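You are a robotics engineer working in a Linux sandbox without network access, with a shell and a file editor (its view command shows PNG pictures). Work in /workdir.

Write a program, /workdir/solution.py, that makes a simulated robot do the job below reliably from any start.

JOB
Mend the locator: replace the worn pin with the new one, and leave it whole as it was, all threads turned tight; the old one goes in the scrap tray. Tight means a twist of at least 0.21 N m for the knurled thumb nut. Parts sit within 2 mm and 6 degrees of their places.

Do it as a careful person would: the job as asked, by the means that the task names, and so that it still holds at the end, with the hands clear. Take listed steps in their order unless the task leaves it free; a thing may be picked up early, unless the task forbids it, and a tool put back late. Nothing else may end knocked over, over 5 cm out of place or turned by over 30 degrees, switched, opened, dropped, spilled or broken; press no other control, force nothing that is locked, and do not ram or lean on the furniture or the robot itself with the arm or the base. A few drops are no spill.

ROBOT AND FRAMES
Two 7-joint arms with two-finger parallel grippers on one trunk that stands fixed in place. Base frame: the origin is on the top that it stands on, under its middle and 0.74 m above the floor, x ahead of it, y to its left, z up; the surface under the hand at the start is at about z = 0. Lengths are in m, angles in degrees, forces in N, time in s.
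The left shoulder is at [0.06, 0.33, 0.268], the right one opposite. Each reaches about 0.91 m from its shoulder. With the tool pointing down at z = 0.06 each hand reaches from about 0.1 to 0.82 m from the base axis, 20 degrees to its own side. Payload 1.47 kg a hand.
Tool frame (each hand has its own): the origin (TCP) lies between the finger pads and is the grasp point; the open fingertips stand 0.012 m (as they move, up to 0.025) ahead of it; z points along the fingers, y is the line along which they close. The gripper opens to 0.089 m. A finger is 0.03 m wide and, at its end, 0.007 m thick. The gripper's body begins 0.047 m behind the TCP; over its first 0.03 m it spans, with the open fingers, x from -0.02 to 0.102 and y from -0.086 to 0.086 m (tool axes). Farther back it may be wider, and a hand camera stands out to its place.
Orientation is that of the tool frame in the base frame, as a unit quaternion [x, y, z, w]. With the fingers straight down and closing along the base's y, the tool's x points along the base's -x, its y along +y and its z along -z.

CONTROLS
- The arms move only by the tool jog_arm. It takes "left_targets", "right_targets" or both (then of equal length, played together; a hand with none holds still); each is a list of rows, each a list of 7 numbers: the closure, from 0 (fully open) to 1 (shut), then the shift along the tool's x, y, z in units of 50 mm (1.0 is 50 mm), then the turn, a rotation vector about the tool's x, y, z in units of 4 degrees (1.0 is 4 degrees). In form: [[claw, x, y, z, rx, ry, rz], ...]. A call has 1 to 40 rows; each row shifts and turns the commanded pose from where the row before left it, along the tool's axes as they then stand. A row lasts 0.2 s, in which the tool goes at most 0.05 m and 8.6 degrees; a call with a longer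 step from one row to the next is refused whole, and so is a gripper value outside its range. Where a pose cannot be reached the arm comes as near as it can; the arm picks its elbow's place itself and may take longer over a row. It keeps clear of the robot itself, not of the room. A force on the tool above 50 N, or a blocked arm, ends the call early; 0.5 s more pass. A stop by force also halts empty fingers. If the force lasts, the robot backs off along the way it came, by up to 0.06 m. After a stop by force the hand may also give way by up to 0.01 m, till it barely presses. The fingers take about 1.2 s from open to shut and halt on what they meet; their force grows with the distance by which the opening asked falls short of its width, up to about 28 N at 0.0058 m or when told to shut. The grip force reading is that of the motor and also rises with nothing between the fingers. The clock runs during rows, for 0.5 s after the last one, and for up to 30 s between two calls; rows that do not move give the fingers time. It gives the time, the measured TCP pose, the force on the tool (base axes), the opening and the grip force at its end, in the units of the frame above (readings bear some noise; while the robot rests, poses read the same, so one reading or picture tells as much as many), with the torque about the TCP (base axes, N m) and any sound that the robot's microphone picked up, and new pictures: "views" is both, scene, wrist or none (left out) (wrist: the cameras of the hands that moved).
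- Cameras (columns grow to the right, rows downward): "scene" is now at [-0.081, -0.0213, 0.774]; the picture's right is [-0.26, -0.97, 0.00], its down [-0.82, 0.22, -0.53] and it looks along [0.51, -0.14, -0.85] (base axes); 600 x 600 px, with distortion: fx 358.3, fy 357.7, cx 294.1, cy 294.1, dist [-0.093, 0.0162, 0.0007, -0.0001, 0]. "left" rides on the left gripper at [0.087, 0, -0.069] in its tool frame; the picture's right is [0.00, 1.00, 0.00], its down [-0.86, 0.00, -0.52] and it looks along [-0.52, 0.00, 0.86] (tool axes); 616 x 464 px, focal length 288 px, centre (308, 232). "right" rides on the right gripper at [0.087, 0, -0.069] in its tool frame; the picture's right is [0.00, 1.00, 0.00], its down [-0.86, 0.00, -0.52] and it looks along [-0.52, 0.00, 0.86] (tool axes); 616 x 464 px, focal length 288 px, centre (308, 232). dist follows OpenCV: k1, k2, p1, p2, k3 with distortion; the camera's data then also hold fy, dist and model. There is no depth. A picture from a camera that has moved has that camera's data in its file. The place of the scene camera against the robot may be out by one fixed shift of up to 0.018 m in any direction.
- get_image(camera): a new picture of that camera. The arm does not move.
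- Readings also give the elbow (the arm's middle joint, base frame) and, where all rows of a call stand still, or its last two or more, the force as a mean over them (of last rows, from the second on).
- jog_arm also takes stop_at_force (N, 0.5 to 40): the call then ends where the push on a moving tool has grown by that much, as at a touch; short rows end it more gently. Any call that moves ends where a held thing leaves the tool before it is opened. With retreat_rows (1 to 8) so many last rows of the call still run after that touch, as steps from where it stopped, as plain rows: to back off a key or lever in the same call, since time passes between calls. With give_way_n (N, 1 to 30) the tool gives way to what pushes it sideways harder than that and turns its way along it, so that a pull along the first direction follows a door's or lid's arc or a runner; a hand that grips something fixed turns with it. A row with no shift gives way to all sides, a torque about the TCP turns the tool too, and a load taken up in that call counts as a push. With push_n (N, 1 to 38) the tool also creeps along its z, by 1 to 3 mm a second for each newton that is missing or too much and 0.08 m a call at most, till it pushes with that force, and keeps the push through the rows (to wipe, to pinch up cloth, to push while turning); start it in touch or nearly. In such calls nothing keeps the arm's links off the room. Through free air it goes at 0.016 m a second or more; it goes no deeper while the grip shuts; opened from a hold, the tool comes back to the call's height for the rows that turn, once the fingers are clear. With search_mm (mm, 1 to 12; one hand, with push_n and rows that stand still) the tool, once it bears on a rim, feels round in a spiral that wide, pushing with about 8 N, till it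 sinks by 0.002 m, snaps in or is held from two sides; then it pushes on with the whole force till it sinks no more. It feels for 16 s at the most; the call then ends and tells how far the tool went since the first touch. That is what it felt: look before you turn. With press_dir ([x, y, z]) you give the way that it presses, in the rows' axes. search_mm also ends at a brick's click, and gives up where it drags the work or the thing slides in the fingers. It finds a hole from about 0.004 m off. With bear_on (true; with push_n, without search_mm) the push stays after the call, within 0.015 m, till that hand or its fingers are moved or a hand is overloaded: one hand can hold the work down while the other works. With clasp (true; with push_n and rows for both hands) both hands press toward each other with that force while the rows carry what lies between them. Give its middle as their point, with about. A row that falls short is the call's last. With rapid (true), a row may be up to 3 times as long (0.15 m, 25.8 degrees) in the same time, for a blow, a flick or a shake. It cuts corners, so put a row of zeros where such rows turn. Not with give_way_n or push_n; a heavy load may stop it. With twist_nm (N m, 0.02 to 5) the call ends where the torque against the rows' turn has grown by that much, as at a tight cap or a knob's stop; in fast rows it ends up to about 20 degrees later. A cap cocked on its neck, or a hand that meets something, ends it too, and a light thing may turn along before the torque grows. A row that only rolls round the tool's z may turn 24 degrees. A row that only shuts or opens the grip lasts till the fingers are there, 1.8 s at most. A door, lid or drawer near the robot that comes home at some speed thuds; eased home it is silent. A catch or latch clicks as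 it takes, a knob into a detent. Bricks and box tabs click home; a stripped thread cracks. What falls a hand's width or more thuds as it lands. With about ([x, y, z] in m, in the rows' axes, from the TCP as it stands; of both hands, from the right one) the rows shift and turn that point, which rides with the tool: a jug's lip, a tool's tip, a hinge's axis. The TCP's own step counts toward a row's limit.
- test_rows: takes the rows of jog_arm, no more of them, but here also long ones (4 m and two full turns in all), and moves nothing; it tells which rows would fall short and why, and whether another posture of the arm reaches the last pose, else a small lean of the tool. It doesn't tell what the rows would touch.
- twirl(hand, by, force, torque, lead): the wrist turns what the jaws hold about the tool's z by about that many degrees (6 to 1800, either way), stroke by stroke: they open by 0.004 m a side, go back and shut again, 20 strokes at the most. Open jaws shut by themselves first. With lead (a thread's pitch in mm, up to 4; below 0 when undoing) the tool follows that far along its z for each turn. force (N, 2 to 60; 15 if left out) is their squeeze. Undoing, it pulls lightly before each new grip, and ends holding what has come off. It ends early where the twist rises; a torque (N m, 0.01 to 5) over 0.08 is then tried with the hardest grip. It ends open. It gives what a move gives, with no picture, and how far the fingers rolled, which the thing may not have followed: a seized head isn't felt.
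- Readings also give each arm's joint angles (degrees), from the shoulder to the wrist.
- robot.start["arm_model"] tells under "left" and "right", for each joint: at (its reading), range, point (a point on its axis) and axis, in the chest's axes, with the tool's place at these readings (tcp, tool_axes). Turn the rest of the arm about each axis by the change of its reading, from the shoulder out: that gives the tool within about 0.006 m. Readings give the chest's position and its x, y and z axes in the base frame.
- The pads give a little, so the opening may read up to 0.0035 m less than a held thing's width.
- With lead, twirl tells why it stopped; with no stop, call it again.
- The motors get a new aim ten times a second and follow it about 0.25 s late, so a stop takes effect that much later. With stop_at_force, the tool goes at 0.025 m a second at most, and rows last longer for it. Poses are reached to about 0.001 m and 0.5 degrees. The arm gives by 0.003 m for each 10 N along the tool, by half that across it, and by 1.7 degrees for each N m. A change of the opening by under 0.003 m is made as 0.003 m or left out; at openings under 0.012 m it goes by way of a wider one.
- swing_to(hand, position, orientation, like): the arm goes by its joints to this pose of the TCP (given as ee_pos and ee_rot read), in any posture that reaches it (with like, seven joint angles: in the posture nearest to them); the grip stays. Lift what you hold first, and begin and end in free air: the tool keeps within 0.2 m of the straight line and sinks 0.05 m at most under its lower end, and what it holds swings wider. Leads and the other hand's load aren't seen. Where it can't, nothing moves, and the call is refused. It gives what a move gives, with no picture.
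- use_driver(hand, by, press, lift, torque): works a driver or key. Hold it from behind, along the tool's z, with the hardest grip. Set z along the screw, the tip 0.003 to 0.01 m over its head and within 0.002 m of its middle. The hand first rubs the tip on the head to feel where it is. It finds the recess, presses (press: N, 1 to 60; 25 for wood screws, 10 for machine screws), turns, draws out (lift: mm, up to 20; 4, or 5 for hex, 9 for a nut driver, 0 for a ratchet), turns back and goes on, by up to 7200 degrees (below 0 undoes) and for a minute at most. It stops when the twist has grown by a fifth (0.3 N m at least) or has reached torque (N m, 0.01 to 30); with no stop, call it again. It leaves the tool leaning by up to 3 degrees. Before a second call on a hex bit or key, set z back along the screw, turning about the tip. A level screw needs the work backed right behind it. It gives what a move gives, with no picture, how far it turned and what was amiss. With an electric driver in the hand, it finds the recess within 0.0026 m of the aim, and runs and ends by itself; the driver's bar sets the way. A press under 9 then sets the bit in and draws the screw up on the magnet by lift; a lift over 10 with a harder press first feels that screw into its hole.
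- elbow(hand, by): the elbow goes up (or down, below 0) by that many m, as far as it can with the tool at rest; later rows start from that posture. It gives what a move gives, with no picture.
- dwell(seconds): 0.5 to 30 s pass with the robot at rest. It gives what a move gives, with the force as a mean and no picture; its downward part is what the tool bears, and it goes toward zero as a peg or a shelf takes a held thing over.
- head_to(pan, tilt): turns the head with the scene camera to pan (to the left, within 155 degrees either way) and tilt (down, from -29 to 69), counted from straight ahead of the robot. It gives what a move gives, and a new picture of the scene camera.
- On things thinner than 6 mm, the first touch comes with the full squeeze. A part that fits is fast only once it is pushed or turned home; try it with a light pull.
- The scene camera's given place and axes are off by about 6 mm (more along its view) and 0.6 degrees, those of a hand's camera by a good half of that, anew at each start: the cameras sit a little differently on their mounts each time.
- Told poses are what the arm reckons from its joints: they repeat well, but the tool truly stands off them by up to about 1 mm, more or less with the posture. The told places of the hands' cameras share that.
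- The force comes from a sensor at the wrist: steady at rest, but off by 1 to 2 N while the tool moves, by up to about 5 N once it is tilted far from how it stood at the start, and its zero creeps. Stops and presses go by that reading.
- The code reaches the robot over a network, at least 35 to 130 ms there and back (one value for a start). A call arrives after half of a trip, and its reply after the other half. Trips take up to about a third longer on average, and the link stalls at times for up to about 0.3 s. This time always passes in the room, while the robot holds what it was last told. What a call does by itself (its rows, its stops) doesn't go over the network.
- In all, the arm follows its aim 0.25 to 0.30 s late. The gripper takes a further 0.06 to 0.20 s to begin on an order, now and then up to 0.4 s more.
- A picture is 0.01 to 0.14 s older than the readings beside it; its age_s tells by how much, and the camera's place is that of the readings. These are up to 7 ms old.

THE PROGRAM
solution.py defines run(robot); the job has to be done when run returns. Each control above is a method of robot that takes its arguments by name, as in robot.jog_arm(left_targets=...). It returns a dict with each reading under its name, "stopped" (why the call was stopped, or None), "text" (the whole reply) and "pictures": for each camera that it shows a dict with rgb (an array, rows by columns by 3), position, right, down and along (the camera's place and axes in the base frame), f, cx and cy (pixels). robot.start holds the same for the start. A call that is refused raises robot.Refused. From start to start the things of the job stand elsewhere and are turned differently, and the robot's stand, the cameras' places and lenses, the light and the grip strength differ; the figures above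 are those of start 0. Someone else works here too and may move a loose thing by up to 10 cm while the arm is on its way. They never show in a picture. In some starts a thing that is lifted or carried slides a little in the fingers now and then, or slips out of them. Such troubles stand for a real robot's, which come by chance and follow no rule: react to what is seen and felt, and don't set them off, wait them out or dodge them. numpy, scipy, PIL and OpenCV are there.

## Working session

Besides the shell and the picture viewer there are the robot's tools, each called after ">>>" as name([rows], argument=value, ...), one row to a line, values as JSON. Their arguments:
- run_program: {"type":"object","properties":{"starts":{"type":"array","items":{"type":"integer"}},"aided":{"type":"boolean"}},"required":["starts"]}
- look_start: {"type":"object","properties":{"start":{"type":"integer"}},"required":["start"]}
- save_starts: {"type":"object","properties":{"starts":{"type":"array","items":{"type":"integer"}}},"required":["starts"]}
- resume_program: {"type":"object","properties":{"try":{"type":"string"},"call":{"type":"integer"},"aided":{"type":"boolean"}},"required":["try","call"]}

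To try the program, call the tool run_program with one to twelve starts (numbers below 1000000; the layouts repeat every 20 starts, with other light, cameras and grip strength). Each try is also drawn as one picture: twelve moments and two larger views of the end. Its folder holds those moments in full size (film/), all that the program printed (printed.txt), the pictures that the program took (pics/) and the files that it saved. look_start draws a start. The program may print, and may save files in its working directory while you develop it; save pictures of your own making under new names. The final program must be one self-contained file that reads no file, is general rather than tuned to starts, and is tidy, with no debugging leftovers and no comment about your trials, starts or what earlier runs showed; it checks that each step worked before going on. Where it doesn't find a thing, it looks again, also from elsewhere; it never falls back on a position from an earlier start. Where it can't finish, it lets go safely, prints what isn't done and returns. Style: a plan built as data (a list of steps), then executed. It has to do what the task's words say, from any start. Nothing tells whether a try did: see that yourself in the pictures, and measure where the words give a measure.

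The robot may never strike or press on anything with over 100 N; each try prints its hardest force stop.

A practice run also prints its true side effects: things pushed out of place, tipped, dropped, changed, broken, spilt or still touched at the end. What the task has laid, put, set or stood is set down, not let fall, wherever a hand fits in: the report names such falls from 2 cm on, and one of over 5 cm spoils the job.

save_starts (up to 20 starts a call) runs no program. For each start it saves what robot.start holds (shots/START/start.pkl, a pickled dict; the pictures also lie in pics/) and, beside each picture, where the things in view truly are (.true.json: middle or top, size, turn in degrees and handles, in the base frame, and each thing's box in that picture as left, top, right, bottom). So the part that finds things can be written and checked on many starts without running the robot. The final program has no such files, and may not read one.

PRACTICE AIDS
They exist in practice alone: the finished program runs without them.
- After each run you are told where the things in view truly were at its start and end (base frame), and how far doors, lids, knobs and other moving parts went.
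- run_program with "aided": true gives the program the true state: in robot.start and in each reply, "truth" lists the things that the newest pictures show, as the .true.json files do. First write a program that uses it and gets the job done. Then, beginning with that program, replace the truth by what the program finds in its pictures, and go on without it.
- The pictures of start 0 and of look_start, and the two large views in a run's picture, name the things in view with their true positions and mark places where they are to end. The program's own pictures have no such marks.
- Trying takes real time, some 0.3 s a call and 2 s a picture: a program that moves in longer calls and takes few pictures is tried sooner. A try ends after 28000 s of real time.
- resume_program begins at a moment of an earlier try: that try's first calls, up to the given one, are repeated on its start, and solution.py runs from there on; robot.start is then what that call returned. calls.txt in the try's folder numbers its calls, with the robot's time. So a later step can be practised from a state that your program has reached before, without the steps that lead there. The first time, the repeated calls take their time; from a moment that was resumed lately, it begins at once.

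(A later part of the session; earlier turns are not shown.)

```bash
cd /workdir && md5sum solution.py && sed -n 1,420p solution.py
```

```text
eefdd9a4aa9bbb8da2edffee2c971384  solution.py
"""Mend the locator: swap its worn pin for the new one and screw it together again.

Lengths are in metres, angles in degrees, forces in newtons. A hand's attitude is a roll about the
vertical and then a tilt about the line along which the fingers close (above 0: camera side up).
"""
from collections import namedtuple
from itertools import islice, product

import cv2
import numpy as np
from scipy import ndimage
from scipy.optimize import approx_fprime, least_squares
from scipy.spatial.transform import Rotation

UP = np.array([0.0, 0.0, 1.0])


class Trouble(Exception):
    """Something did not go as it should; the step may be tried again."""


# ---------------------------------------------------------------- geometry

Pose = namedtuple("Pose", "axes at")


def turn(axis, degrees):
    return Rotation.from_euler(axis, degrees, degrees=True).as_matrix()


def apply(pose, points):
    return np.asarray(points) @ pose.axes.T + pose.at


def compose(outer, inner):
    return Pose(outer.axes @ inner.axes, apply(outer, inner.at))


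def invert(pose):
    return Pose(pose.axes.T, -pose.axes.T @ pose.at)


def heading(vector):
    return np.degrees(np.arctan2(vector[1], vector[0]))


def wrap(angle, period=360.0):
    return (angle + period / 2) % period - period / 2


def attitude(roll, tilt=0.0):
    return turn("y", 180) @ turn("z", roll) @ turn("y", tilt)


def at_height(point, z):
    return np.array([point[0], point[1], z])


# ---------------------------------------------------------------- the things of the job

# A shape is a colour and convex pieces, in a frame with its origin under the middle and x along its length.
Shape = namedtuple("Shape", "colour pieces")


def box(length, width, bottom, top):
    return np.array(list(product((-length / 2, length / 2), (-width / 2, width / 2), (bottom, top))))


def drum(*rings):
    """A round piece from rings (radius, height)."""
    around = np.linspace(0, 2 * np.pi, 24, endpoint=False)
    return np.array([(r * np.cos(a), r * np.sin(a), z) for r, z in rings for a in around])


def filled(piece, spacing):
    """Points all through a piece of eight corners."""
    points = piece.reshape(2, 2, 2, 3)
    for axis in range(3):
        first, last = np.split(points, 2, axis)
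        shares = np.linspace(0, 1, 2 + int(np.linalg.norm(last - first, axis=-1).max() / spacing))
        points = np.concatenate([first + share * (last - first) for share in shares], axis)
    return points.reshape(-1, 3)


def placed(x, y, z, yaw=0.0):
    return Pose(turn("z", yaw), np.array([x, y, z], float))


STUD, STUD_TOP, POST_TOP, PIN_TOP = 0.042, 0.142, 0.104, 0.169
PITCH, THREAD_START = 0.00125, 0.1396
TRAY_FLOOR, HOLDER_FLOOR = 0.004, 0.008

NUT = Shape("brass", [drum((0.014, 0.006), (0.014, 0.018)), drum((0.008, 0), (0.008, 0.006))])
PLATE = Shape("blue", [box(0.124, 0.050, 0, 0.012)])
BLOCK = Shape("grey", [box(0.116, 0.042, 0, 0.016), drum((0.0155, 0.016), (0.0155, 0.022))])
PIN_PIECES = [drum((0.008, 0.025), (0.008, 0.075), (0.006, 0.084), (0.003, 0.090)),
              drum((0.011, 0.020), (0.011, 0.025)), drum((0.006, 0), (0.006, 0.020))]
NEW_PIN, WORN_PIN = Shape("brass", PIN_PIECES), Shape("dark", PIN_PIECES)
TRAY = Shape("red", [np.r_[box(0.150, 0.108, 0.03, 0.035), box(0.138, 0.120, 0.03, 0.035), box(0.138, 0.108, 0, 0)]])
TRAY_INSIDE = box(0.132, 0.102, 0, TRAY_FLOOR)
HOLDER = drum((0.032, 0), (0.032, 0.028))
FIXTURE = [box(0.150, 0.100, 0, 0.014), box(0.112, 0.070, 0, 0.030), box(0.110, 0.034, 0, POST_TOP)] + [
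    drum((0.004, POST_TOP), (0.004, STUD_TOP)) + [x, 0, 0] for x in (-STUD, STUD)]
LEAFLET_FOOT = Shape("not green", [np.array([(x, y, 1.43 * x + 0.002) for x in (0, 0.08) for y in (-0.21, 0.21)])])
LEAFLET = [box(0.195 - x, 0.43, 0, 1.43 * x + 0.006 if x < 0.08 else 0.28) + [(0.195 + x) / 2, 0, 0]
           for x in np.linspace(0, 0.08, 17)]
ROBOT = [drum((0.055, 0), (0.055, 0.6)), box(0.15, 0.07, 0, 0.16)] + [
    drum((0.07, 0), (0.07, 0.36)) + [0.06, y, 0] for y in (-0.33, 0.33)]

NUT_SEATS = [placed(-STUD, 0, 0.132), placed(STUD, 0, 0.132)]
BLOCK_SEAT, PLATE_SEAT, PIN_SEAT = placed(0, 0, 0.116), placed(0, 0, POST_TOP), placed(0, 0, 0.079)
NUT_PAIR = Shape("brass", [apply(seat, NUT.pieces[0]) for seat in NUT_SEATS])

BAR_PROPS = [(lean, 0) for lean in (20, 40, 90, 140, 160)] + [(0, bank) for bank in (25, 55, 90, 132, 155)]
PIN_PROPS = [(lean, 0) for lean in (25, 50, 72, 112, 135)]


class Part:
    """A loose part: jaws `width` apart hold it at `hold` over its foot, their tips `depth` beyond that.

    It can rest at any of `leans` from upright. A sight of it counts if the share `clarity` of its outline fits.
    `pose` is where it was last seen or left. While `hand` holds it, `grip` is its pose in the tool frame.
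    """

    def __init__(self, name, shape, seat, width, hold, depth, leans, clarity):
        self.name, self.shape, self.seat = name, shape, seat
        self.width, self.hold, self.depth = width, np.array([0, 0, hold]), depth
        self.leans, self.clarity = leans, clarity
        self.corners = np.concatenate(shape.pieces)
        self.body = filled(np.array(list(product(*zip(self.corners.min(axis=0), self.corners.max(axis=0))))), 0.008)
        self.is_bar, self.is_pin, self.is_nut = width > 0.04, shape.pieces is PIN_PIECES, shape is NUT
        self.least_width = 0.008 if self.is_nut else width - 0.006
        self.flat = [(lean, 0) for lean in leans if lean != 90 or not self.is_bar]
        self.propped = BAR_PROPS if self.is_bar else PIN_PROPS if self.is_pin else []
        self.pose = self.hand = self.grip = None
        self.seated, self.lost, self.bad_grasps = shape is not NEW_PIN, False, []

    def astray(self, complaint):
        """Notes that the part has to be looked for, and gives the trouble to raise."""
        self.lost, self.seated = True, False
        return Trouble(f"the {self.name} {complaint}")

    def has_failed(self, hand, roll, tilt):
        return any(name == hand.name and abs(r - roll) < 40 and t == tilt for name, r, t in self.bad_grasps)

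    def rests(self, level, slants):
        """Poses, but for their place, in which it touches a level. A slant is a lean and a turn about its length."""
        for lean, bank in slants:
            for yaw in range(0, 360 if lean % 180 or bank else 180 if self.is_bar else 1, 12):
                axes = turn("z", yaw) @ turn("y", lean) @ turn("x", bank)
                yield Pose(axes, UP * (level - (self.corners @ axes.T)[:, 2].min()))


def new_parts():
    return {part.name: part for part in (
        Part("first nut", NUT, NUT_SEATS[0], 0.028, 0.012, 0.009, (0, 47, 90, 180), 0.5),
        Part("second nut", NUT, NUT_SEATS[1], 0.028, 0.012, 0.009, (0, 47, 90, 180), 0.5),
        Part("rest block", BLOCK, BLOCK_SEAT, 0.042, 0.008, 0.0055, (0, 90, 180), 0.5),
        Part("keeper plate", PLATE, PLATE_SEAT, 0.050, 0.006, 0.004, (0, 90), 0.55),
        Part("worn pin", WORN_PIN, PIN_SEAT, 0.016, 0.064, 0.012, (0, 93.3), 0.3),
        Part("new pin", NEW_PIN, PIN_SEAT, 0.016, 0.060, 0.015, (0, 93.3), 0.35))}


def is_banked(pose):
    """Whether a bar is turned well up toward one of its long edges."""
    return abs(pose.axes[2, 1]) > 0.6


def upright_tilt(grip):
    """The tilt of the hand at which a part so gripped stands upright."""
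    return np.degrees(np.arctan2(grip.axes[0, 2], -grip.axes[2, 2]))


def lean_of(pose):
    return np.degrees(np.arccos(np.clip(pose.axes[2, 2], -1, 1)))


# ---------------------------------------------------------------- seeing

Edges = namedtuple("Edges", "points normals found tried")
Match = namedtuple("Match", "score pose")


class Camera:
    """A hand's camera. `mount` corrects its told place: a turn and a shift in the camera's own axes."""

    def __init__(self):
        pitch = turn("y", -31.15)
        self.nominal = Pose(pitch @ turn("z", 90), np.array([0.0867, 0.0, -0.069]))
        self.mount = np.zeros(6)
        self.table = None

    @property
    def on_tool(self):
        turned = Rotation.from_rotvec(self.mount[:3], degrees=True).as_matrix()
        return compose(self.nominal, Pose(turned, self.mount[3:]))


def table_colour(rgb):
    """The mean colour of the commonest tint in a picture that shows mostly table."""
    pixels = rgb[::4, ::4].reshape(-1, 3)
    pixels = pixels[pixels[:, 1] > 0.6 * np.median(pixels[:, 1])]
    tint = np.log(pixels[:, [0, 2]] / pixels[:, [1]])
    greenest = np.argsort(tint.sum(axis=1))[:len(tint) // 3]
    near = np.linalg.norm(tint - np.median(tint[greenest], axis=0), axis=1) < 0.09
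    return np.median(pixels[near], axis=0)


def coloured(shape, pose):
    """The pieces of a shape that show its colour. A block lying flat mirrors the table in its sides."""
    if shape is not BLOCK or is_banked(pose):
        return shape.pieces
    corners, upward = shape.pieces[0], np.abs(pose.axes[2]).argmax()
    return [corners[np.argsort(corners[:, upward] * pose.axes[2, upward])[4:]]]


class View:
    """A picture from a hand, sorted into colours by their tint against the green table."""

    def __init__(self, camera, picture, tcp, opening):
        self.camera, self.focal = camera, picture["f"]
        self.centre = np.array([picture["cx"], picture["cy"]]) - 0.5
        axes = np.column_stack([picture["right"], picture["down"], picture["along"]])
        self.tool = Pose(Rotation.from_matrix(axes @ camera.nominal.axes.T).as_matrix(), tcp)
        self.rgb = picture["rgb"].astype(np.float32)
        smooth = cv2.GaussianBlur(self.rgb, (0, 0), 1.0) + 6
        if camera.table is None:
            camera.table = table_colour(smooth)
        red, green, blue = np.moveaxis(np.log(smooth / camera.table), -1, 0)
        red, blue = red - green, blue - green
        self.masks = {"green": (red + blue < 0.2) & (blue > -0.17) & (blue - red < 0.25) & (green > -1.2),
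                      "brass": (red > 0.12) & (blue < np.where(red < 0.85, -0.22, -0.35)),
                      "blue": blue - red > 0.33,
                      "red": (red > 0.95) & (blue > -0.35)}
        self.masks["dark"] = ~np.any(list(self.masks.values()), axis=0) & (red < 0.55) & (green < 0.05)
        self.masks["grey"] = self.masks["dark"] & (red + blue > 0.25)
        self.masks["not green"] = ~self.masks["green"]
        self.masks["red"] = ndimage.binary_fill_holes(self.masks["red"])
        self.hidden = self.silhouette(finger_pieces(opening), self.tool, 3)

    @property
    def eye(self):
        return compose(self.tool, self.camera.on_tool)

    def project(self, points):
        local = apply(invert(self.eye), points)
        return self.centre + self.focal * local[..., :2] / np.maximum(local[..., 2:], 0.005)

    def on_level(self, pixel, z):
        """The point at height z that is seen at this pixel; None if the ray hardly sinks."""
        eye = self.eye
        ray = eye.axes @ np.r_[(pixel - self.centre) / self.focal, 1]
        return eye.at + ray * (z - eye.at[2]) / ray[2] if ray[2] < -0.25 * np.linalg.norm(ray) else None

    def at(self, mask, pixels, outside=False):
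        column, row = np.moveaxis(np.round(pixels).astype(int), -1, 0)
        inside = (row >= 0) & (row < mask.shape[0]) & (column >= 0) & (column < mask.shape[1])
        return np.where(inside, mask[row.clip(0, mask.shape[0] - 1), column.clip(0, mask.shape[1] - 1)], outside)

    def silhouette(self, pieces, pose, margin=0):
        return draw([self.project(apply(pose, piece)) for piece in pieces], self.rgb.shape[:2], margin)

    def outline(self, shape, pose):
        """Points along the shape's outline, in its own frame, and their outward normals in the picture."""
        points, normals = [], []
        for piece in coloured(shape, pose):
            pixels = self.project(apply(pose, piece))
            hull = cv2.convexHull(pixels.astype(np.float32), returnPoints=False).ravel()
            sides = pixels[np.roll(hull, -1)] - pixels[hull]
            lengths = np.linalg.norm(sides, axis=1) + 1e-9
            stations = np.arange(1, lengths.sum(), max(2.5, lengths.sum() / 150))
            side = np.searchsorted(lengths.cumsum(), stations)
            share = (1 - (lengths.cumsum()[side] - stations) / lengths[side])[:, None]
            points.append(piece[hull[side]] * (1 - share) + piece[np.roll(hull, -1)[side]] * share)
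            normals.append(sides[side, ::-1] * [1, -1] / lengths[side, None])
        points, normals = np.concatenate(points), np.concatenate(normals)
        outer = ~self.at(self.silhouette(coloured(shape, pose), pose), self.project(apply(pose, points)) + 2 * normals)
        return points[outer], normals[outer]

    def edges(self, shape, pose, covers, reach):
        """For each visible point of the outline, the nearest place where the shape's colour ends."""
        hidden = self.hidden
        for other, its_pose in covers:
            hidden = hidden | self.silhouette(other.pieces, its_pose, 2)
        points, normals = self.outline(shape, pose)
        pixels = self.project(apply(pose, points))
        seen = ~self.at(hidden, pixels, True) & ~self.at(hidden, pixels + 2 * normals, True)
        points, normals, pixels = points[seen], normals[seen], pixels[seen]
        steps = np.arange(-reach - 2, reach + 2.1)
        across = pixels[:, None] + steps[:, None] * normals[:, None]
        own, clear = self.at(self.masks[shape.colour], across), ~self.at(hidden, across, True)
        ends = own[:, :-3] & own[:, 1:-2] & ~own[:, 2:-1] & ~own[:, 3:] & clear[:, 2:-1]
        offsets = np.where(ends, steps[1:-2] + 0.5, np.inf)
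        offset = offsets[np.arange(len(offsets)), np.abs(offsets).argmin(axis=1)]
        met = np.isfinite(offset)
        points, normals, found = points[met], normals[met], pixels[met] + offset[met, None] * normals[met]
        for _ in range(2):
            across = found[:, None] + np.linspace(-2.5, 2.5, 11)[:, None] * normals[:, None]
            profile = np.stack([ndimage.map_coordinates(self.rgb[..., k], across.T[::-1], order=1, mode="nearest").T
                                for k in range(3)], axis=-1)
            inner, outer = profile[:, :2].mean(axis=1), profile[:, -2:].mean(axis=1)
            contrast = np.sum((inner - outer) ** 2, axis=1, keepdims=True) + 1e-6
            share = np.einsum("nkc,nc->nk", profile - outer[:, None], inner - outer) / contrast
            found = found + np.clip(5.5 * (share.mean(axis=1) - 0.5), -1, 1)[:, None] * normals
        return Edges(points, normals, found, int(seen.sum()))

    def share_of(self, colour, shape, pose):
        """The share of this colour where the shape would be seen."""
        body = self.silhouette(coloured(shape, pose), pose) & ~self.hidden
        return self.masks[colour][body].sum() / max(body.sum(), 1)

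    def brightness(self, pieces, pose):
        return np.median(np.r_[1, self.rgb[self.silhouette(pieces, pose) & ~self.hidden, 1] + 1])

    def overlap(self, shape, pose):
        """From 0 to 1: how well the shape's colour fills the shape there, and no more than that."""
        pieces = coloured(shape, pose)
        rim = self.silhouette(pieces, pose, 6) & ~self.silhouette(pieces, pose) & ~self.hidden
        spill = self.masks[shape.colour][rim].sum() / max(rim.sum(), 1)
        return self.share_of(shape.colour, shape, pose) * (1 - spill / 2)

    def spot(self, shape, rests, near=None):
        """Rough matches of the shape to the patches of its colour, best first. A rest is a pose whose place is open."""
        own = self.masks[shape.colour] & ~self.hidden
        own = cv2.morphologyEx(own.astype(np.uint8), cv2.MORPH_OPEN, np.ones((3, 3), np.uint8))
        stats, middles = cv2.connectedComponentsWithStats(own)[2:]
        pad, corners, matches = 250, np.concatenate(shape.pieces), []
        votes = np.pad(np.where(self.hidden, 0, own * 2.0 - 1), pad).astype(np.float32)
        for k, rest in product(np.argsort(-stats[1:, 4])[:25] + 1, rests):
            middle = apply(rest, corners).mean(axis=0)
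            point = self.on_level(middles[k], middle[2])
            if point is None or near is not None and np.linalg.norm((point - near)[:2]) > 0.1:
                continue
            pose = Pose(rest.axes, rest.at + point - middle)
            hulls = [self.project(apply(pose, piece)) for piece in coloured(shape, pose)]
            origin = np.floor(np.concatenate(hulls).min(axis=0)).astype(int) - 6
            size = np.ceil(np.concatenate(hulls).max(axis=0)).astype(int) + 6 - origin
            slack = int(max(size.max() * 0.4, stats[k, 2:4].max() * 0.5))
            low, high = np.maximum(origin + pad - slack, 0), origin + pad + size + slack
            window = votes[low[1]:high[1], low[0]:high[0]]
            if size.max() > 450 or window.shape[0] < size[1] or window.shape[1] < size[0]:
                continue
            hulls = [hull - origin for hull in hulls]
            body = draw(hulls, size[::-1])
            if not 0.15 * body.sum() < stats[k, 4] < 8 * body.sum():
                continue
            rim = draw(hulls, size[::-1], 5) & ~draw(hulls, size[::-1], 1)
            pattern = (body / body.sum() - 0.6 * rim / rim.sum()).astype(np.float32) / 1.6
            _, score, _, best = cv2.minMaxLoc(cv2.matchTemplate(window, pattern, cv2.TM_CCORR))
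            moved = self.on_level(middles[k] + low + best - pad - origin, middle[2])
            if moved is not None:
                matches.append(Match(score, Pose(rest.axes, rest.at + moved - middle)))
        return sorted(matches, key=lambda match: -match.score)


def draw(hulls, size, margin=0):
    mask = np.zeros(tuple(size), np.uint8)
    for pixels in hulls:
        cv2.fillConvexPoly(mask, cv2.convexHull((np.clip(pixels, -4000, 4000) * 16).astype(np.int32)), 1, shift=4)
    return cv2.dilate(mask, cv2.getStructuringElement(cv2.MORPH_ELLIPSE, (2 * margin + 1,) * 2)) > 0


def fit(scene, spread, reaches=(10, 5, 3, 2)):
    """Fits parameters, expected at 0 +- spread, so that outlines meet the edges in the pictures.

    scene(parameters) lists (view, shape, pose, covers). Gives the parameters and the share of outline that fits.
    """
    spread = np.array(spread, float)

    def misses(scaled, edges):
        return [np.sum(edge.normals * (view.project(apply(pose, edge.points)) - edge.found), axis=1)
                for (view, _, pose, _), edge in zip(scene(scaled * spread), edges)]

    scaled = np.zeros(len(spread))
    for reach in reaches:
        edges = [view.edges(*seen, reach) for view, *seen in scene(scaled * spread)]
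        weights = np.concatenate([np.full(len(edge.found), np.sqrt(20 / max(edge.tried, 60))) for edge in edges])

        def cost(trial):
            miss = np.concatenate(misses(trial, edges))
            return np.r_[trial, weights * miss / np.sqrt(1 + (3 * miss / reach) ** 2) ** 0.75]

        scaled = least_squares(cost, scaled, max_nfev=15, jac=lambda trial: approx_fprime(trial, cost, 1e-4)).x
    fitting = np.abs(np.concatenate(misses(scaled, edges))) < 1.2
    return scaled * spread, fitting.sum() / max(sum(edge.tried for edge in edges), 20)


def nudged(pose, change, pivot=(0, 0, 0)):
    """The pose shifted by change[:3] and turned by change[3:] about a point of its own, in the outer axes."""
    axes = Rotation.from_rotvec(change[3:], degrees=True).as_matrix() @ pose.axes
    return Pose(axes, apply(pose, pivot) + change[:3] - axes @ pivot)


def assembled(view, locator):
    """The scene of the whole locator, for fit."""
    pin, block = (WORN_PIN, compose(locator, PIN_SEAT)), (BLOCK, compose(locator, BLOCK_SEAT))
    nuts = [(NUT, compose(locator, seat)) for seat in NUT_SEATS]
    return [(view, *nut, [pin]) for nut in nuts] + [(view, PLATE, compose(locator, PLATE_SEAT), [pin, block] + nuts)]


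def calibrate(views, rough):
    """Fits the locator's pose and the camera's mount together to one hand's views of it."""
    def scene(change):
        views[0].camera.mount = change[3:]
        return [seen for view in views for seen in assembled(view, slid(rough, change))]

    change, share = fit(scene, [0.01, 0.01, 3] + [0.5] * 3 + [0.003] * 3, (24, 12, 6, 3, 2))
    scene(change)
    return Match(share, slid(rough, change))


def slid(pose, change):
    """The pose shifted by change[:2] on its level and turned by change[2] about the vertical."""
    return Pose(turn("z", change[2]) @ pose.axes, pose.at + [change[0], change[1], 0])


def laid(part, pose, level):
    """The pose in which a part comes to rest on a level when it is let go in this one."""
    lean = lean_of(pose)
    wanted = min({*part.leans, 180}, key=lambda rest: abs(rest - lean))
```

View /workdir/runs/054_start6026/film.png

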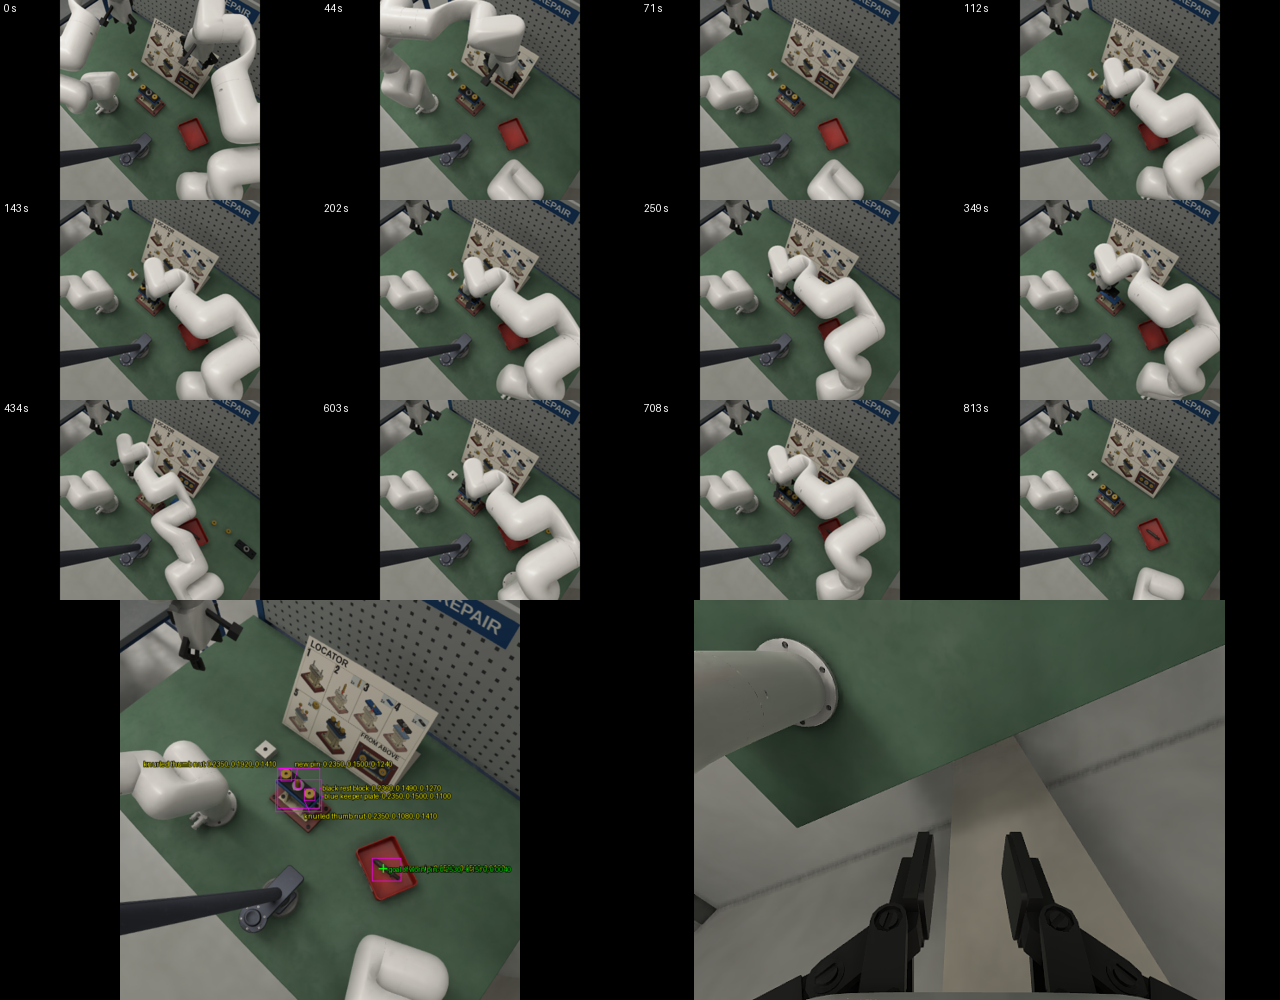

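View /workdir/runs/054_start6025/film.png

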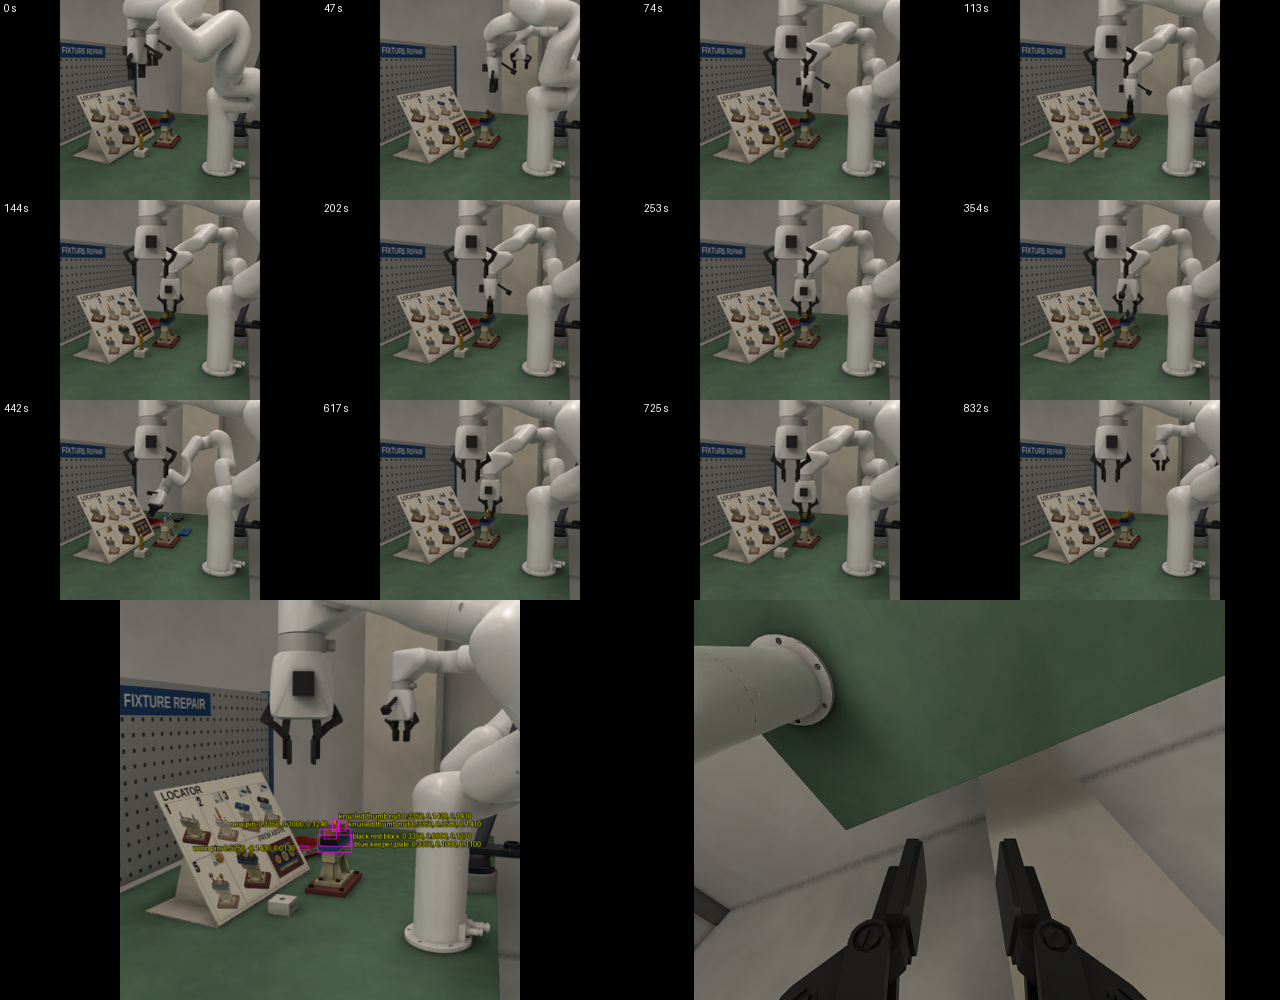

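```bash
cd /workdir && sed -n 420,850p solution.py
```

```text
    wanted = min({*part.leans, 180}, key=lambda rest: abs(rest - lean))
    about = np.cross(UP, pose.axes[:, 2]) + [1e-9, 0, 0]
    pose = nudged(pose, np.r_[0, 0, 0, about / np.linalg.norm(about) * (wanted - lean)], part.hold)
    return Pose(pose.axes, pose.at + UP * (level - apply(pose, part.corners)[:, 2].min()))


def held_pose(view, part, fresh=False):
    """Where a held part lies in the tool frame, and the share of its outline that bears this out.

    A part that has just been gripped is still at its height, but may have been pushed aside. Later it slides down.
    """
    down = -view.tool.axes[2] * [1, 0, 1]
    aside = np.cross(down, [0, 1, 0])
    slides = [nudged(part.grip, np.r_[down * slide, 0, 0, 0]) for slide in np.arange(-0.004, 0.03, 0.002)]
    start = part.grip if fresh else max(slides, key=lambda grip: view.overlap(part.shape, compose(view.tool, grip)))

    def moved(change):
        return nudged(start, np.r_[down * change[0] + aside * change[1], 0, change[2], 0], part.hold)

    spread = [0.004, 0.001, 1.5] if part.is_bar else [0.0002, 0.001, 0.3] if fresh else [0.004, 0.0002, 0.5]
    change, share = fit(lambda change: [(view, part.shape, compose(view.tool, moved(change)), [])], spread)
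    return moved(change), share


def shows_bore(view, pose):
    """Whether the dark bore of an upright nut shows in the middle of its top."""
    return view.brightness([drum((0.002, 0.018))], pose) < 0.75 * view.brightness([drum((0.012, 0.018))], pose)


def seated_rise(view, part, seat, others):
    """How far a part stands over its seat, and the share of its outline that bears this out."""
    shape = Shape(part.shape.colour, PIN_PIECES[:1]) if part.is_pin else part.shape
    covers = [(other, pose) for other, pose in others if pose.at[2] > seat.at[2] or other.pieces is PIN_PIECES]
    change, share = fit(lambda change: [(view, shape, nudged(seat, [*change, 0, 0, 0]), covers)],
                        [0.0004, 0.0004, 0.005], (8, 4, 2))
    return change[2], share


def overlap_in(views, part, pose):
    return np.mean([view.overlap(part.shape, pose) for view in views])


def is_wrong_way_up(views, pose):
    """Whether the views belie this pose of the block: its bright boss shows only if it is on top."""
    if is_banked(pose) or abs(pose.axes[2, 2]) < 0.5:
        return False
    boss = drum((0.0155, 0.022 if pose.axes[2, 2] > 0 else 0))
    contrasts = [view.brightness([boss], pose) / view.brightness(coloured(BLOCK, pose), pose) for view in views]
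    return (max(contrasts) > 1.6) != (pose.axes[2, 2] > 0)


def fitted(views, part, rough, levels, free):
    """The pose near a rough one that best explains several views; it only slides on its level unless it is free."""
    middle = part.corners.mean(axis=0)
    change, share = fit(lambda change: [(view, part.shape, nudged(rough, change, middle), []) for view in views],
                        [0.005, 0.005, 0.005, 8, 8, 8] if free else [0.005, 0.005, 1e-7, 1e-4, 1e-4, 8], (12, 6, 3, 2))
    pose = nudged(rough, change, middle)
    if overlap_in(views, part, pose) < 0.6 or part.shape is BLOCK and is_wrong_way_up(views, pose):
        return Match(0, None)
    rest = laid(part, pose, min(levels, key=lambda level: abs(level - apply(pose, part.corners)[:, 2].min())))
    at_rest = np.abs(apply(rest, part.corners) - apply(pose, part.corners)).max() < 0.006
    return Match(share - 0.1 * free, rest if at_rest else pose)


def measure(views, part, point, levels, is_vacant):
    """The best match of a part near a point to several views: at rest on one of the levels, or else propped up."""
    best = Match(0, None)
    for slants in (part.flat, part.propped):
        rests = [rest for level in levels for rest in part.rests(level, slants)]
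        roughs = [pose for view in views for score, pose in view.spot(part.shape, rests, point)[:150]
                  if score > 0.3 and is_vacant(pose)]
        roughs.sort(key=lambda rough: -overlap_in(views, part, rough))
        for rough, free in product(roughs[:5], (False, True)):
            match = fitted(views, part, rough, levels, free)
            if match.score > best.score and is_vacant(match.pose):
                best = match
            if best.score > 0.85:
                return best
    return best


# ---------------------------------------------------------------- hands

FULL_OPENING, WRIST = 0.0888, 0.247
WRIST_SWEEP = drum((0.13, -0.06), (0.10, -0.09), (0.06, -0.11))
EASY_POSTURE = [15, -50, -28, 128, -22, 97, -72]
Stance = namedtuple("Stance", "at roll tilt")


def pose_of(stance):
    return Pose(attitude(stance.roll, stance.tilt), np.asarray(stance.at, float))


def raised(stance, by):
    return stance._replace(at=stance.at + by * UP)


def fingertip(opening):
    """How far the fingertips stand ahead of the TCP."""
    return np.interp(opening, [0.0, 0.022, 0.036, 0.049, 0.062, 0.089],
                     [0.0246, 0.0254, 0.0246, 0.0232, 0.0208, 0.0122])


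def finger_pieces(opening):
    """The two fingers and their links, as pieces of eight corners in the tool frame."""
    tip, inner = fingertip(opening), opening / 2
    blade = [(x, inner + y, tip + z) for x in (-0.015, 0.015)
             for y, z in ((0, 0), (0.007, 0), (0, -0.05), (0.012, -0.05))]
    link = [(x, y, z) for x in (-0.02, 0.02) for y, z in
            ((inner + 0.002, tip - 0.045), (inner + 0.028, tip - 0.045), (0.02, -0.07), (inner + 0.04, -0.07))]
    return [np.array(piece) * [1, side, 1] for piece in (blade, link) for side in (1, -1)]


def body_pieces(opening):
    """The palm, the box on its back, the camera on its stalk, the wrist and the knuckles, in the tool frame."""
    slabs = [((-0.054, 0.054), (-0.027, -0.047), (0.027, -0.047), (-0.039, -0.155), (0.039, -0.155)),
             ((-0.020, 0.020), (-0.059, -0.078), (-0.03, -0.078), (-0.059, -0.121), (-0.03, -0.121)),
             ((-0.016, 0.016), (0.098, -0.062), (0.114, -0.086), (0.03, -0.103), (0.04, -0.131)),
             ((-0.055, 0.055), (-0.055, -0.15), (0.055, -0.15), (-0.055, -0.25), (0.055, -0.25))]
    slabs += [((0.025 * side, (0.055 + 0.42 * opening) * side), *product((-0.02, 0.02), (-0.036, -0.08)))
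              for side in (1, -1)]
    return [np.array([(x, y, z) for x, z in corners for y in sides]) for sides, *corners in slabs]


def body_cloud(opening):
    return np.concatenate([filled(piece, 0.012) for piece in body_pieces(opening)])


def gripper_cloud(*openings):
    fingers = [filled(piece, 0.006) for opening in openings for piece in finger_pieces(opening)]
    return np.concatenate(fingers + [body_cloud(max(openings))])


def hang(part, grip, tilt):
    """How far a part so gripped hangs over the lowest corner of the fingers."""
    down = -attitude(0, tilt)[2]
    return np.max(np.concatenate(finger_pieces(part.width)) @ down) - np.max(apply(grip, part.corners) @ down)


def squirts_out(part, grip):
    """Whether jaws that shut on a nut's rim would miss the line along which it is widest."""
    x, _, z = apply(grip, part.hold + np.linspace(-0.005, 0.005, 5)[:, None] * UP).T
    return part.is_nut and abs(grip.axes[1, 2]) < 0.9 and all((np.abs(x) > 0.013) | (z > fingertip(part.width) - 0.002))


class Hand:
    """One arm with its gripper and camera. `aim` is the pose that the arm was last told to hold."""

    def __init__(self, robot, name):
        self.robot, self.name, self.reply = robot, name, robot.start
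        self.side = 1 if name == "right" else -1
        self.shoulder = np.array(robot.start["arm_model"][name]["point"][0][:2])
        self.camera, self.locator, self.part = Camera(), None, None
        self.parked = self.fell_short = False
        self.closure = max(0.0, 1 - self.opening / FULL_OPENING)
        self.roll = self.roll_at(self.pose.at, self.reading("joint angles")[6])
        self.adopt_pose()

    def reading(self, what):
        return np.array(self.reply[f"{self.name}_{what}"])

    @property
    def pose(self):
        return Pose(Rotation.from_quat(self.reading("ee_rot")).as_matrix(), self.reading("ee_pos"))

    @property
    def stance(self):
        return Stance(self.aim.at, self.roll, self.tilt)

    @property
    def opening(self):
        return float(self.reading("grip_width"))

    @property
    def is_wound_up(self):
        """Whether the arm has failed to follow, its shoulder is near its stops or its wrist is bent over backward."""
        joints = self.reading("joint angles")
        return self.fell_short or np.abs(joints[:3]).max() > 130 or abs(joints[4]) > 100 or joints[5] < 0

    def adopt_pose(self):
        self.aim = self.pose
        self.roll += wrap(90 - heading(self.aim.axes[:, 1]) - self.roll)
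        self.tilt = np.degrees(np.arctan2(self.aim.axes[2, 0], -self.aim.axes[2, 2]))

    def reach(self, point):
        return np.linalg.norm(np.asarray(point)[..., :2] - self.shoulder, axis=-1)

    def is_cramped(self, stance):
        """Whether a stance brings the wrist so near to the shoulder that the arm has to fold right up."""
        return self.reach(apply(pose_of(stance), [0, 0, -WRIST])) < 0.28

    def roll_at(self, point, wrist):
        """The roll at which the last joint reads about `wrist` with the tool over this point."""
        return self.side * (wrist + 180) - heading(point[:2] - self.shoulder)

    def rolls_like(self, roll, point, period):
        """The rolls that equal this one within the period and that the wrist can take, easiest first."""
        middle, easy = self.roll_at(point, 0), self.roll_at(point, -70)
        rolls = np.arange(middle - 155 + (roll - middle + 155) % period, middle + 155, period)
        return sorted(rolls, key=lambda candidate: abs(candidate - easy))

    def rows(self, stances, step, swing):
        """Rows from the aim through the stances, each of at most `step` and `swing`."""
        rows, last, start = [], self.aim, np.hstack(self.stance)
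        for end in map(np.hstack, stances):
            span = end - start
            count = int(np.ceil(max(np.linalg.norm(span[:3]) / step, np.linalg.norm(span[3:]) / swing, 0.5)))
            for state in np.linspace(start, end, count + 1)[1:]:
                pose = Pose(attitude(*state[3:]), state[:3])
                change = compose(invert(last), pose)
                twist = Rotation.from_matrix(change.axes).as_rotvec(degrees=True)
                rows.append([float(v) for v in (self.closure, *change.at / 0.05, *twist / 4)])
                last = pose
            start = end
        return rows

    def can_follow(self, stances):
        try:
            reply = self.robot.test_rows(**{f"{self.name}_targets": self.rows(stances, 0.15, 45)})
        except self.robot.Refused:
            return False
        return "every row is in reach" in reply["text"]

    def jog(self, rows, **options):
        """Plays rows; tells why they were stopped, if they were."""
        for k in range(0, len(rows), 40):
            self.reply = self.robot.jog_arm(**{f"{self.name}_targets": rows[k:k + 40]}, **options)
            if self.reply["stopped"]:
                self.adopt_pose()
                if "left the tool" in self.reply["stopped"]:
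                    raise Trouble(f"the {self.name} hand lost what it held")
                return self.reply["stopped"]
        return None

    def follow(self, stances, step, **options):
        stopped = self.jog(self.rows(stances, step, 7.5), **options)
        if not stopped:
            self.aim, self.roll, self.tilt = pose_of(stances[-1]), stances[-1].roll, stances[-1].tilt
        return stopped

    def glide(self, *stances, step=0.036, within=0.012):
        """A move through free air."""
        stopped = self.follow(stances, step)
        if stopped:
            raise Trouble(f"the {self.name} arm was stopped ({stopped})")
        self.check_arrival(within)

    def check_arrival(self, within):
        miss = compose(invert(self.aim), self.pose)
        if max(np.linalg.norm(miss.at), 0.08 * Rotation.from_matrix(miss.axes).magnitude()) > within:
            self.fell_short = True
            self.adopt_pose()
            raise Trouble(f"the {self.name} arm fell short of its aim")

    def unwind(self, stance):
        """Rises as far as it can and then swings to a stance, which it takes with the arm in an easy posture."""
        self.glide(self.stance._replace(at=at_height(self.aim.at, stance.at[2] + 0.04)), within=0.2)
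        self.adopt_pose()
        self.reply = self.robot.swing_to(hand=self.name, position=stance.at.tolist(), like=EASY_POSTURE,
                                         orientation=Rotation.from_matrix(pose_of(stance).axes).as_quat().tolist())
        self.roll, self.fell_short = stance.roll, False
        self.adopt_pose()

    def settle(self, stance, within=0.0005):
        """Comes down to a stance in small steps, correcting on the way what the arm's friction leaves over."""
        rise = float(np.clip(self.aim.at[2] - stance.at[2], 0, 0.006))
        for _ in range(5):
            self.glide(raised(stance, rise), step=0.02)
            lean = Rotation.from_matrix(self.aim.axes.T @ self.pose.axes).as_rotvec(degrees=True)
            miss = self.pose.at - self.aim.at
            good = np.abs(miss).max() <= within and np.abs(lean).max() <= 800 * within
            if good and rise == 0:
                break
            if not good:
                self.aim = compose(self.aim, Pose(Rotation.from_rotvec(0.7 * lean, degrees=True).as_matrix(),
                                                  0.7 * miss @ self.aim.axes))
            rise = 0 if good else max(rise - 0.003, 0)
        else:
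            self.glide(stance)

    def feel(self, rise, force, step=0.004):
        """Moves slowly straight up or down; True if it met something on the way."""
        return bool(self.follow([raised(self.stance, rise)], step, stop_at_force=force))

    def grope(self):
        """Pushes lightly down, feeling round in a spiral, until the held thing has found its way and bears again."""
        self.jog([[self.closure, 0, 0, 0, 0, 0, 0]] * 2, push_n=4, search_mm=4, press_dir=(-self.aim.axes[2]).tolist())
        self.adopt_pose()

    def drag(self, shift):
        """Presses the fingertips down on what they touch, draws it along and lifts off."""
        stances = [self.stance] * 3 + [self.stance._replace(at=self.aim.at + shift)]
        self.follow(stances, 0.004, push_n=10, press_dir=(-self.aim.axes[2]).tolist())
        self.follow([raised(self.stance, 0.04)], 0.01)
        self.adopt_pose()

    def twist(self, degrees, sink=0.0, **options):
        """Rolls about the tool's own axis while sinking along it; tells why it was stopped, if it was."""
        count = max(1, int(np.ceil(abs(degrees) / 22)))
        row = [float(v) for v in (self.closure, 0, 0, sink / count / 0.05, 0, 0, degrees / count / 4)]
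        roll, self.roll = self.roll, self.roll + degrees / 2
        stopped = self.jog([row] * count, **options)
        if not stopped:
            self.aim = compose(self.aim, placed(0, 0, sink, degrees))
            self.check_arrival(0.012)
            self.roll = roll + degrees
        return stopped

    def open_to(self, opening):
        closure = float(np.clip(1 - opening / FULL_OPENING, 0, 1))
        if closure != self.closure:
            self.closure = closure
            self.jog([[closure, 0, 0, 0, 0, 0, 0]])

    def look(self):
        picture = self.robot.get_image(camera=self.name)["pictures"][self.name]
        return View(self.camera, picture, self.pose.at, self.opening)


# ---------------------------------------------------------------- the chart of the bench

class Chart:
    """Heights over the bench. Space counts as free where a picture has shown the table through it."""

    CORNER, CELL, SIZE = np.array([-0.15, -0.75]), 0.005, (200, 300)
    LEVELS = np.arange(0, 0.27, 0.02)

    def __init__(self):
        self.cells = self.CORNER + (np.moveaxis(np.indices(self.SIZE), 0, -1) + 0.5) * self.CELL
        coarse = self.cells[::2, ::2] + self.CELL / 2
        self.voxels = np.stack([np.dstack([coarse, np.full(coarse.shape[:2], z)]) for z in self.LEVELS])
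        self.by_robot = np.any([self.footprint(piece, 0.12) for piece in ROBOT], axis=0)
        self.clear()

    def clear(self):
        self.unseen = np.ones(self.voxels.shape[:3], bool)

    def carve(self, view):
        table = cv2.morphologyEx(view.masks["green"].astype(np.uint8), cv2.MORPH_CLOSE, np.ones((3, 3), np.uint8))
        table = cv2.erode(table, cv2.getStructuringElement(cv2.MORPH_ELLIPSE, (13, 13)), borderValue=0) > 0
        table &= ~view.hidden
        self.unseen[self.unseen] = ~view.at(table, view.project(self.voxels[self.unseen]))

    def beside_table(self):
        """The cells behind the table's near edge and beyond its sides."""
        beside = np.zeros(self.SIZE, bool)
        rows, columns = np.nonzero(ndimage.binary_opening(~self.unseen[0], np.ones((5, 5))))
        if len(rows):
            beside[:2 * rows.min() + 4] = beside[:, :2 * columns.min() + 6] = beside[:, 2 * columns.max() - 4:] = True
        return beside

    def is_on_table(self, point):
        """Whether the table has been seen on all sides of a point."""
        offsets = (self.voxels[0][~self.unseen[0]] - point)[:, :2]
        offsets = offsets[np.linalg.norm(offsets, axis=1) < 0.15]
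        return len(offsets) > 0 and offsets.min(axis=0).max() < 0.01 and offsets.max(axis=0).min() > -0.01

    def carved_heights(self):
        """How high unseen space reaches. Only what could stand on the table counts; beside it is a low ledge."""
        heights, solid = np.where(self.unseen[0], 0.02, 0.0), self.unseen[0] & ~self.beside_table()[::2, ::2]
        for z, unseen in zip(self.LEVELS, self.unseen):
            solid = unseen & ndimage.binary_dilation(solid)
            heights[solid] = z + 0.02
        return np.kron(heights, np.ones((2, 2)))

    def footprint(self, points, margin=0.0):
        return draw([(points[:, 1::-1] - self.CORNER[::-1]) / self.CELL - 0.5], self.SIZE, round(margin / self.CELL))

    def patch_like(self, piece, yaws):
        """The pose in which a piece best covers a patch where no table has been seen, and has table round it."""
        unseen, matches = np.kron(self.unseen[0], np.ones((2, 2))), []
        for yaw in yaws:
            points = apply(placed(*self.cells.mean(axis=(0, 1)), 0, yaw), piece)
            body, rim = self.footprint(points), self.footprint(points, 0.04) & ~self.footprint(points)
            scores = cv2.filter2D(unseen, -1, body / body.sum() - rim / rim.sum()) * ~self.by_robot
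            matches.append(Match(scores.max(), placed(*self.cells.reshape(-1, 2)[scores.argmax()], 0, yaw)))
        return max(matches, key=lambda match: match.score).pose

    def lookup(self, heights, points):
        index = np.clip(((points[..., :2] - self.CORNER) / self.CELL).astype(int), 0, np.array(self.SIZE) - 1)
        return heights[index[..., 0], index[..., 1]]

    def crowds_wrist(self, heights, stance):
        """Whether something stands where the housing of the wrist may be, which depends on the arm's posture."""
        points = apply(pose_of(stance), [0, 0, -WRIST]) + WRIST_SWEEP
        return np.any(self.lookup(heights, points) > points[:, 2])

    def headroom(self, heights, cloud, stance):
        """The least height of the tool's points over what is under them."""
        points = apply(pose_of(stance), cloud)
        return np.min(points[:, 2] - self.lookup(heights, points))


# ---------------------------------------------------------------- the job

SURVEY_STATIONS = [(0.46, 0.36, 180), (0.46, 0.04, 180), (0.30, 0.02, 0), (0.30, 0.36, 0)]   # x, y outward, roll
STUDY_STATIONS = [(0.03, 0, 0.27, -130, 0), (0, 0, 0.205, -130, 0), (0, 0.03, 0.21, -40, 0),   # x, y, z, wrist, tilt
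                  (0.04, -0.04, 0.25, -40, 20), (0, 0, 0.205, 50, 0), (0.02, 0.03, 0.23, 110, 0)]
GRASP_TILTS = (0, 15, -15, 30, -30, -45, 45, 60)
TABLE_TILTS = (-33, 63)
VIEW_RANGE, CEILING = (0.22, 0.5), 0.42
STROKE, STROKE_Z, STROKE_OPENING = 280, 0.1655, 0.035
TIGHT, FIRM = 0.21, 0.33
NUT_AIMS = [radius * turn("z", bearing)[:, 0] for radius, spacing in ((0, 360), (0.0008, 90), (0.0016, 45))
            for bearing in range(0, 360, spacing)]

Grasp = namedtuple("Grasp", "hand stance opening")


class Job:
    """What is known about the bench, and the skills that the plan is made of."""

    def __init__(self, robot):
        self.robot, self.hands = robot, [Hand(robot, "right"), Hand(robot, "left")]
        self.chart = Chart()
        self.locator = self.tray = self.holder = self.leaflet = None
        self.twists = {}
        self.parts = new_parts()

    # ------------------------------------------------------------ getting about

    def heights(self, without=None):
        """The chart, with the things whose places are known drawn in."""
        heights = self.chart.carved_heights()
        heights[self.chart.by_robot] = heights[self.chart.by_robot].clip(0, 0.002)
        resting = [part for part in self.parts.values() if part.pose and not part.hand and not part.lost]
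        fixed = [(pieces, pose) for pieces, pose in ((LEAFLET, self.leaflet), (FIXTURE, self.locator),
                                                     ([HOLDER], self.holder), (TRAY.pieces, self.tray)) if pose]
        for pieces, pose in fixed:
            heights[self.chart.footprint(apply(pose, pieces[0]), 0.025)] = 0
        for part in resting:
```

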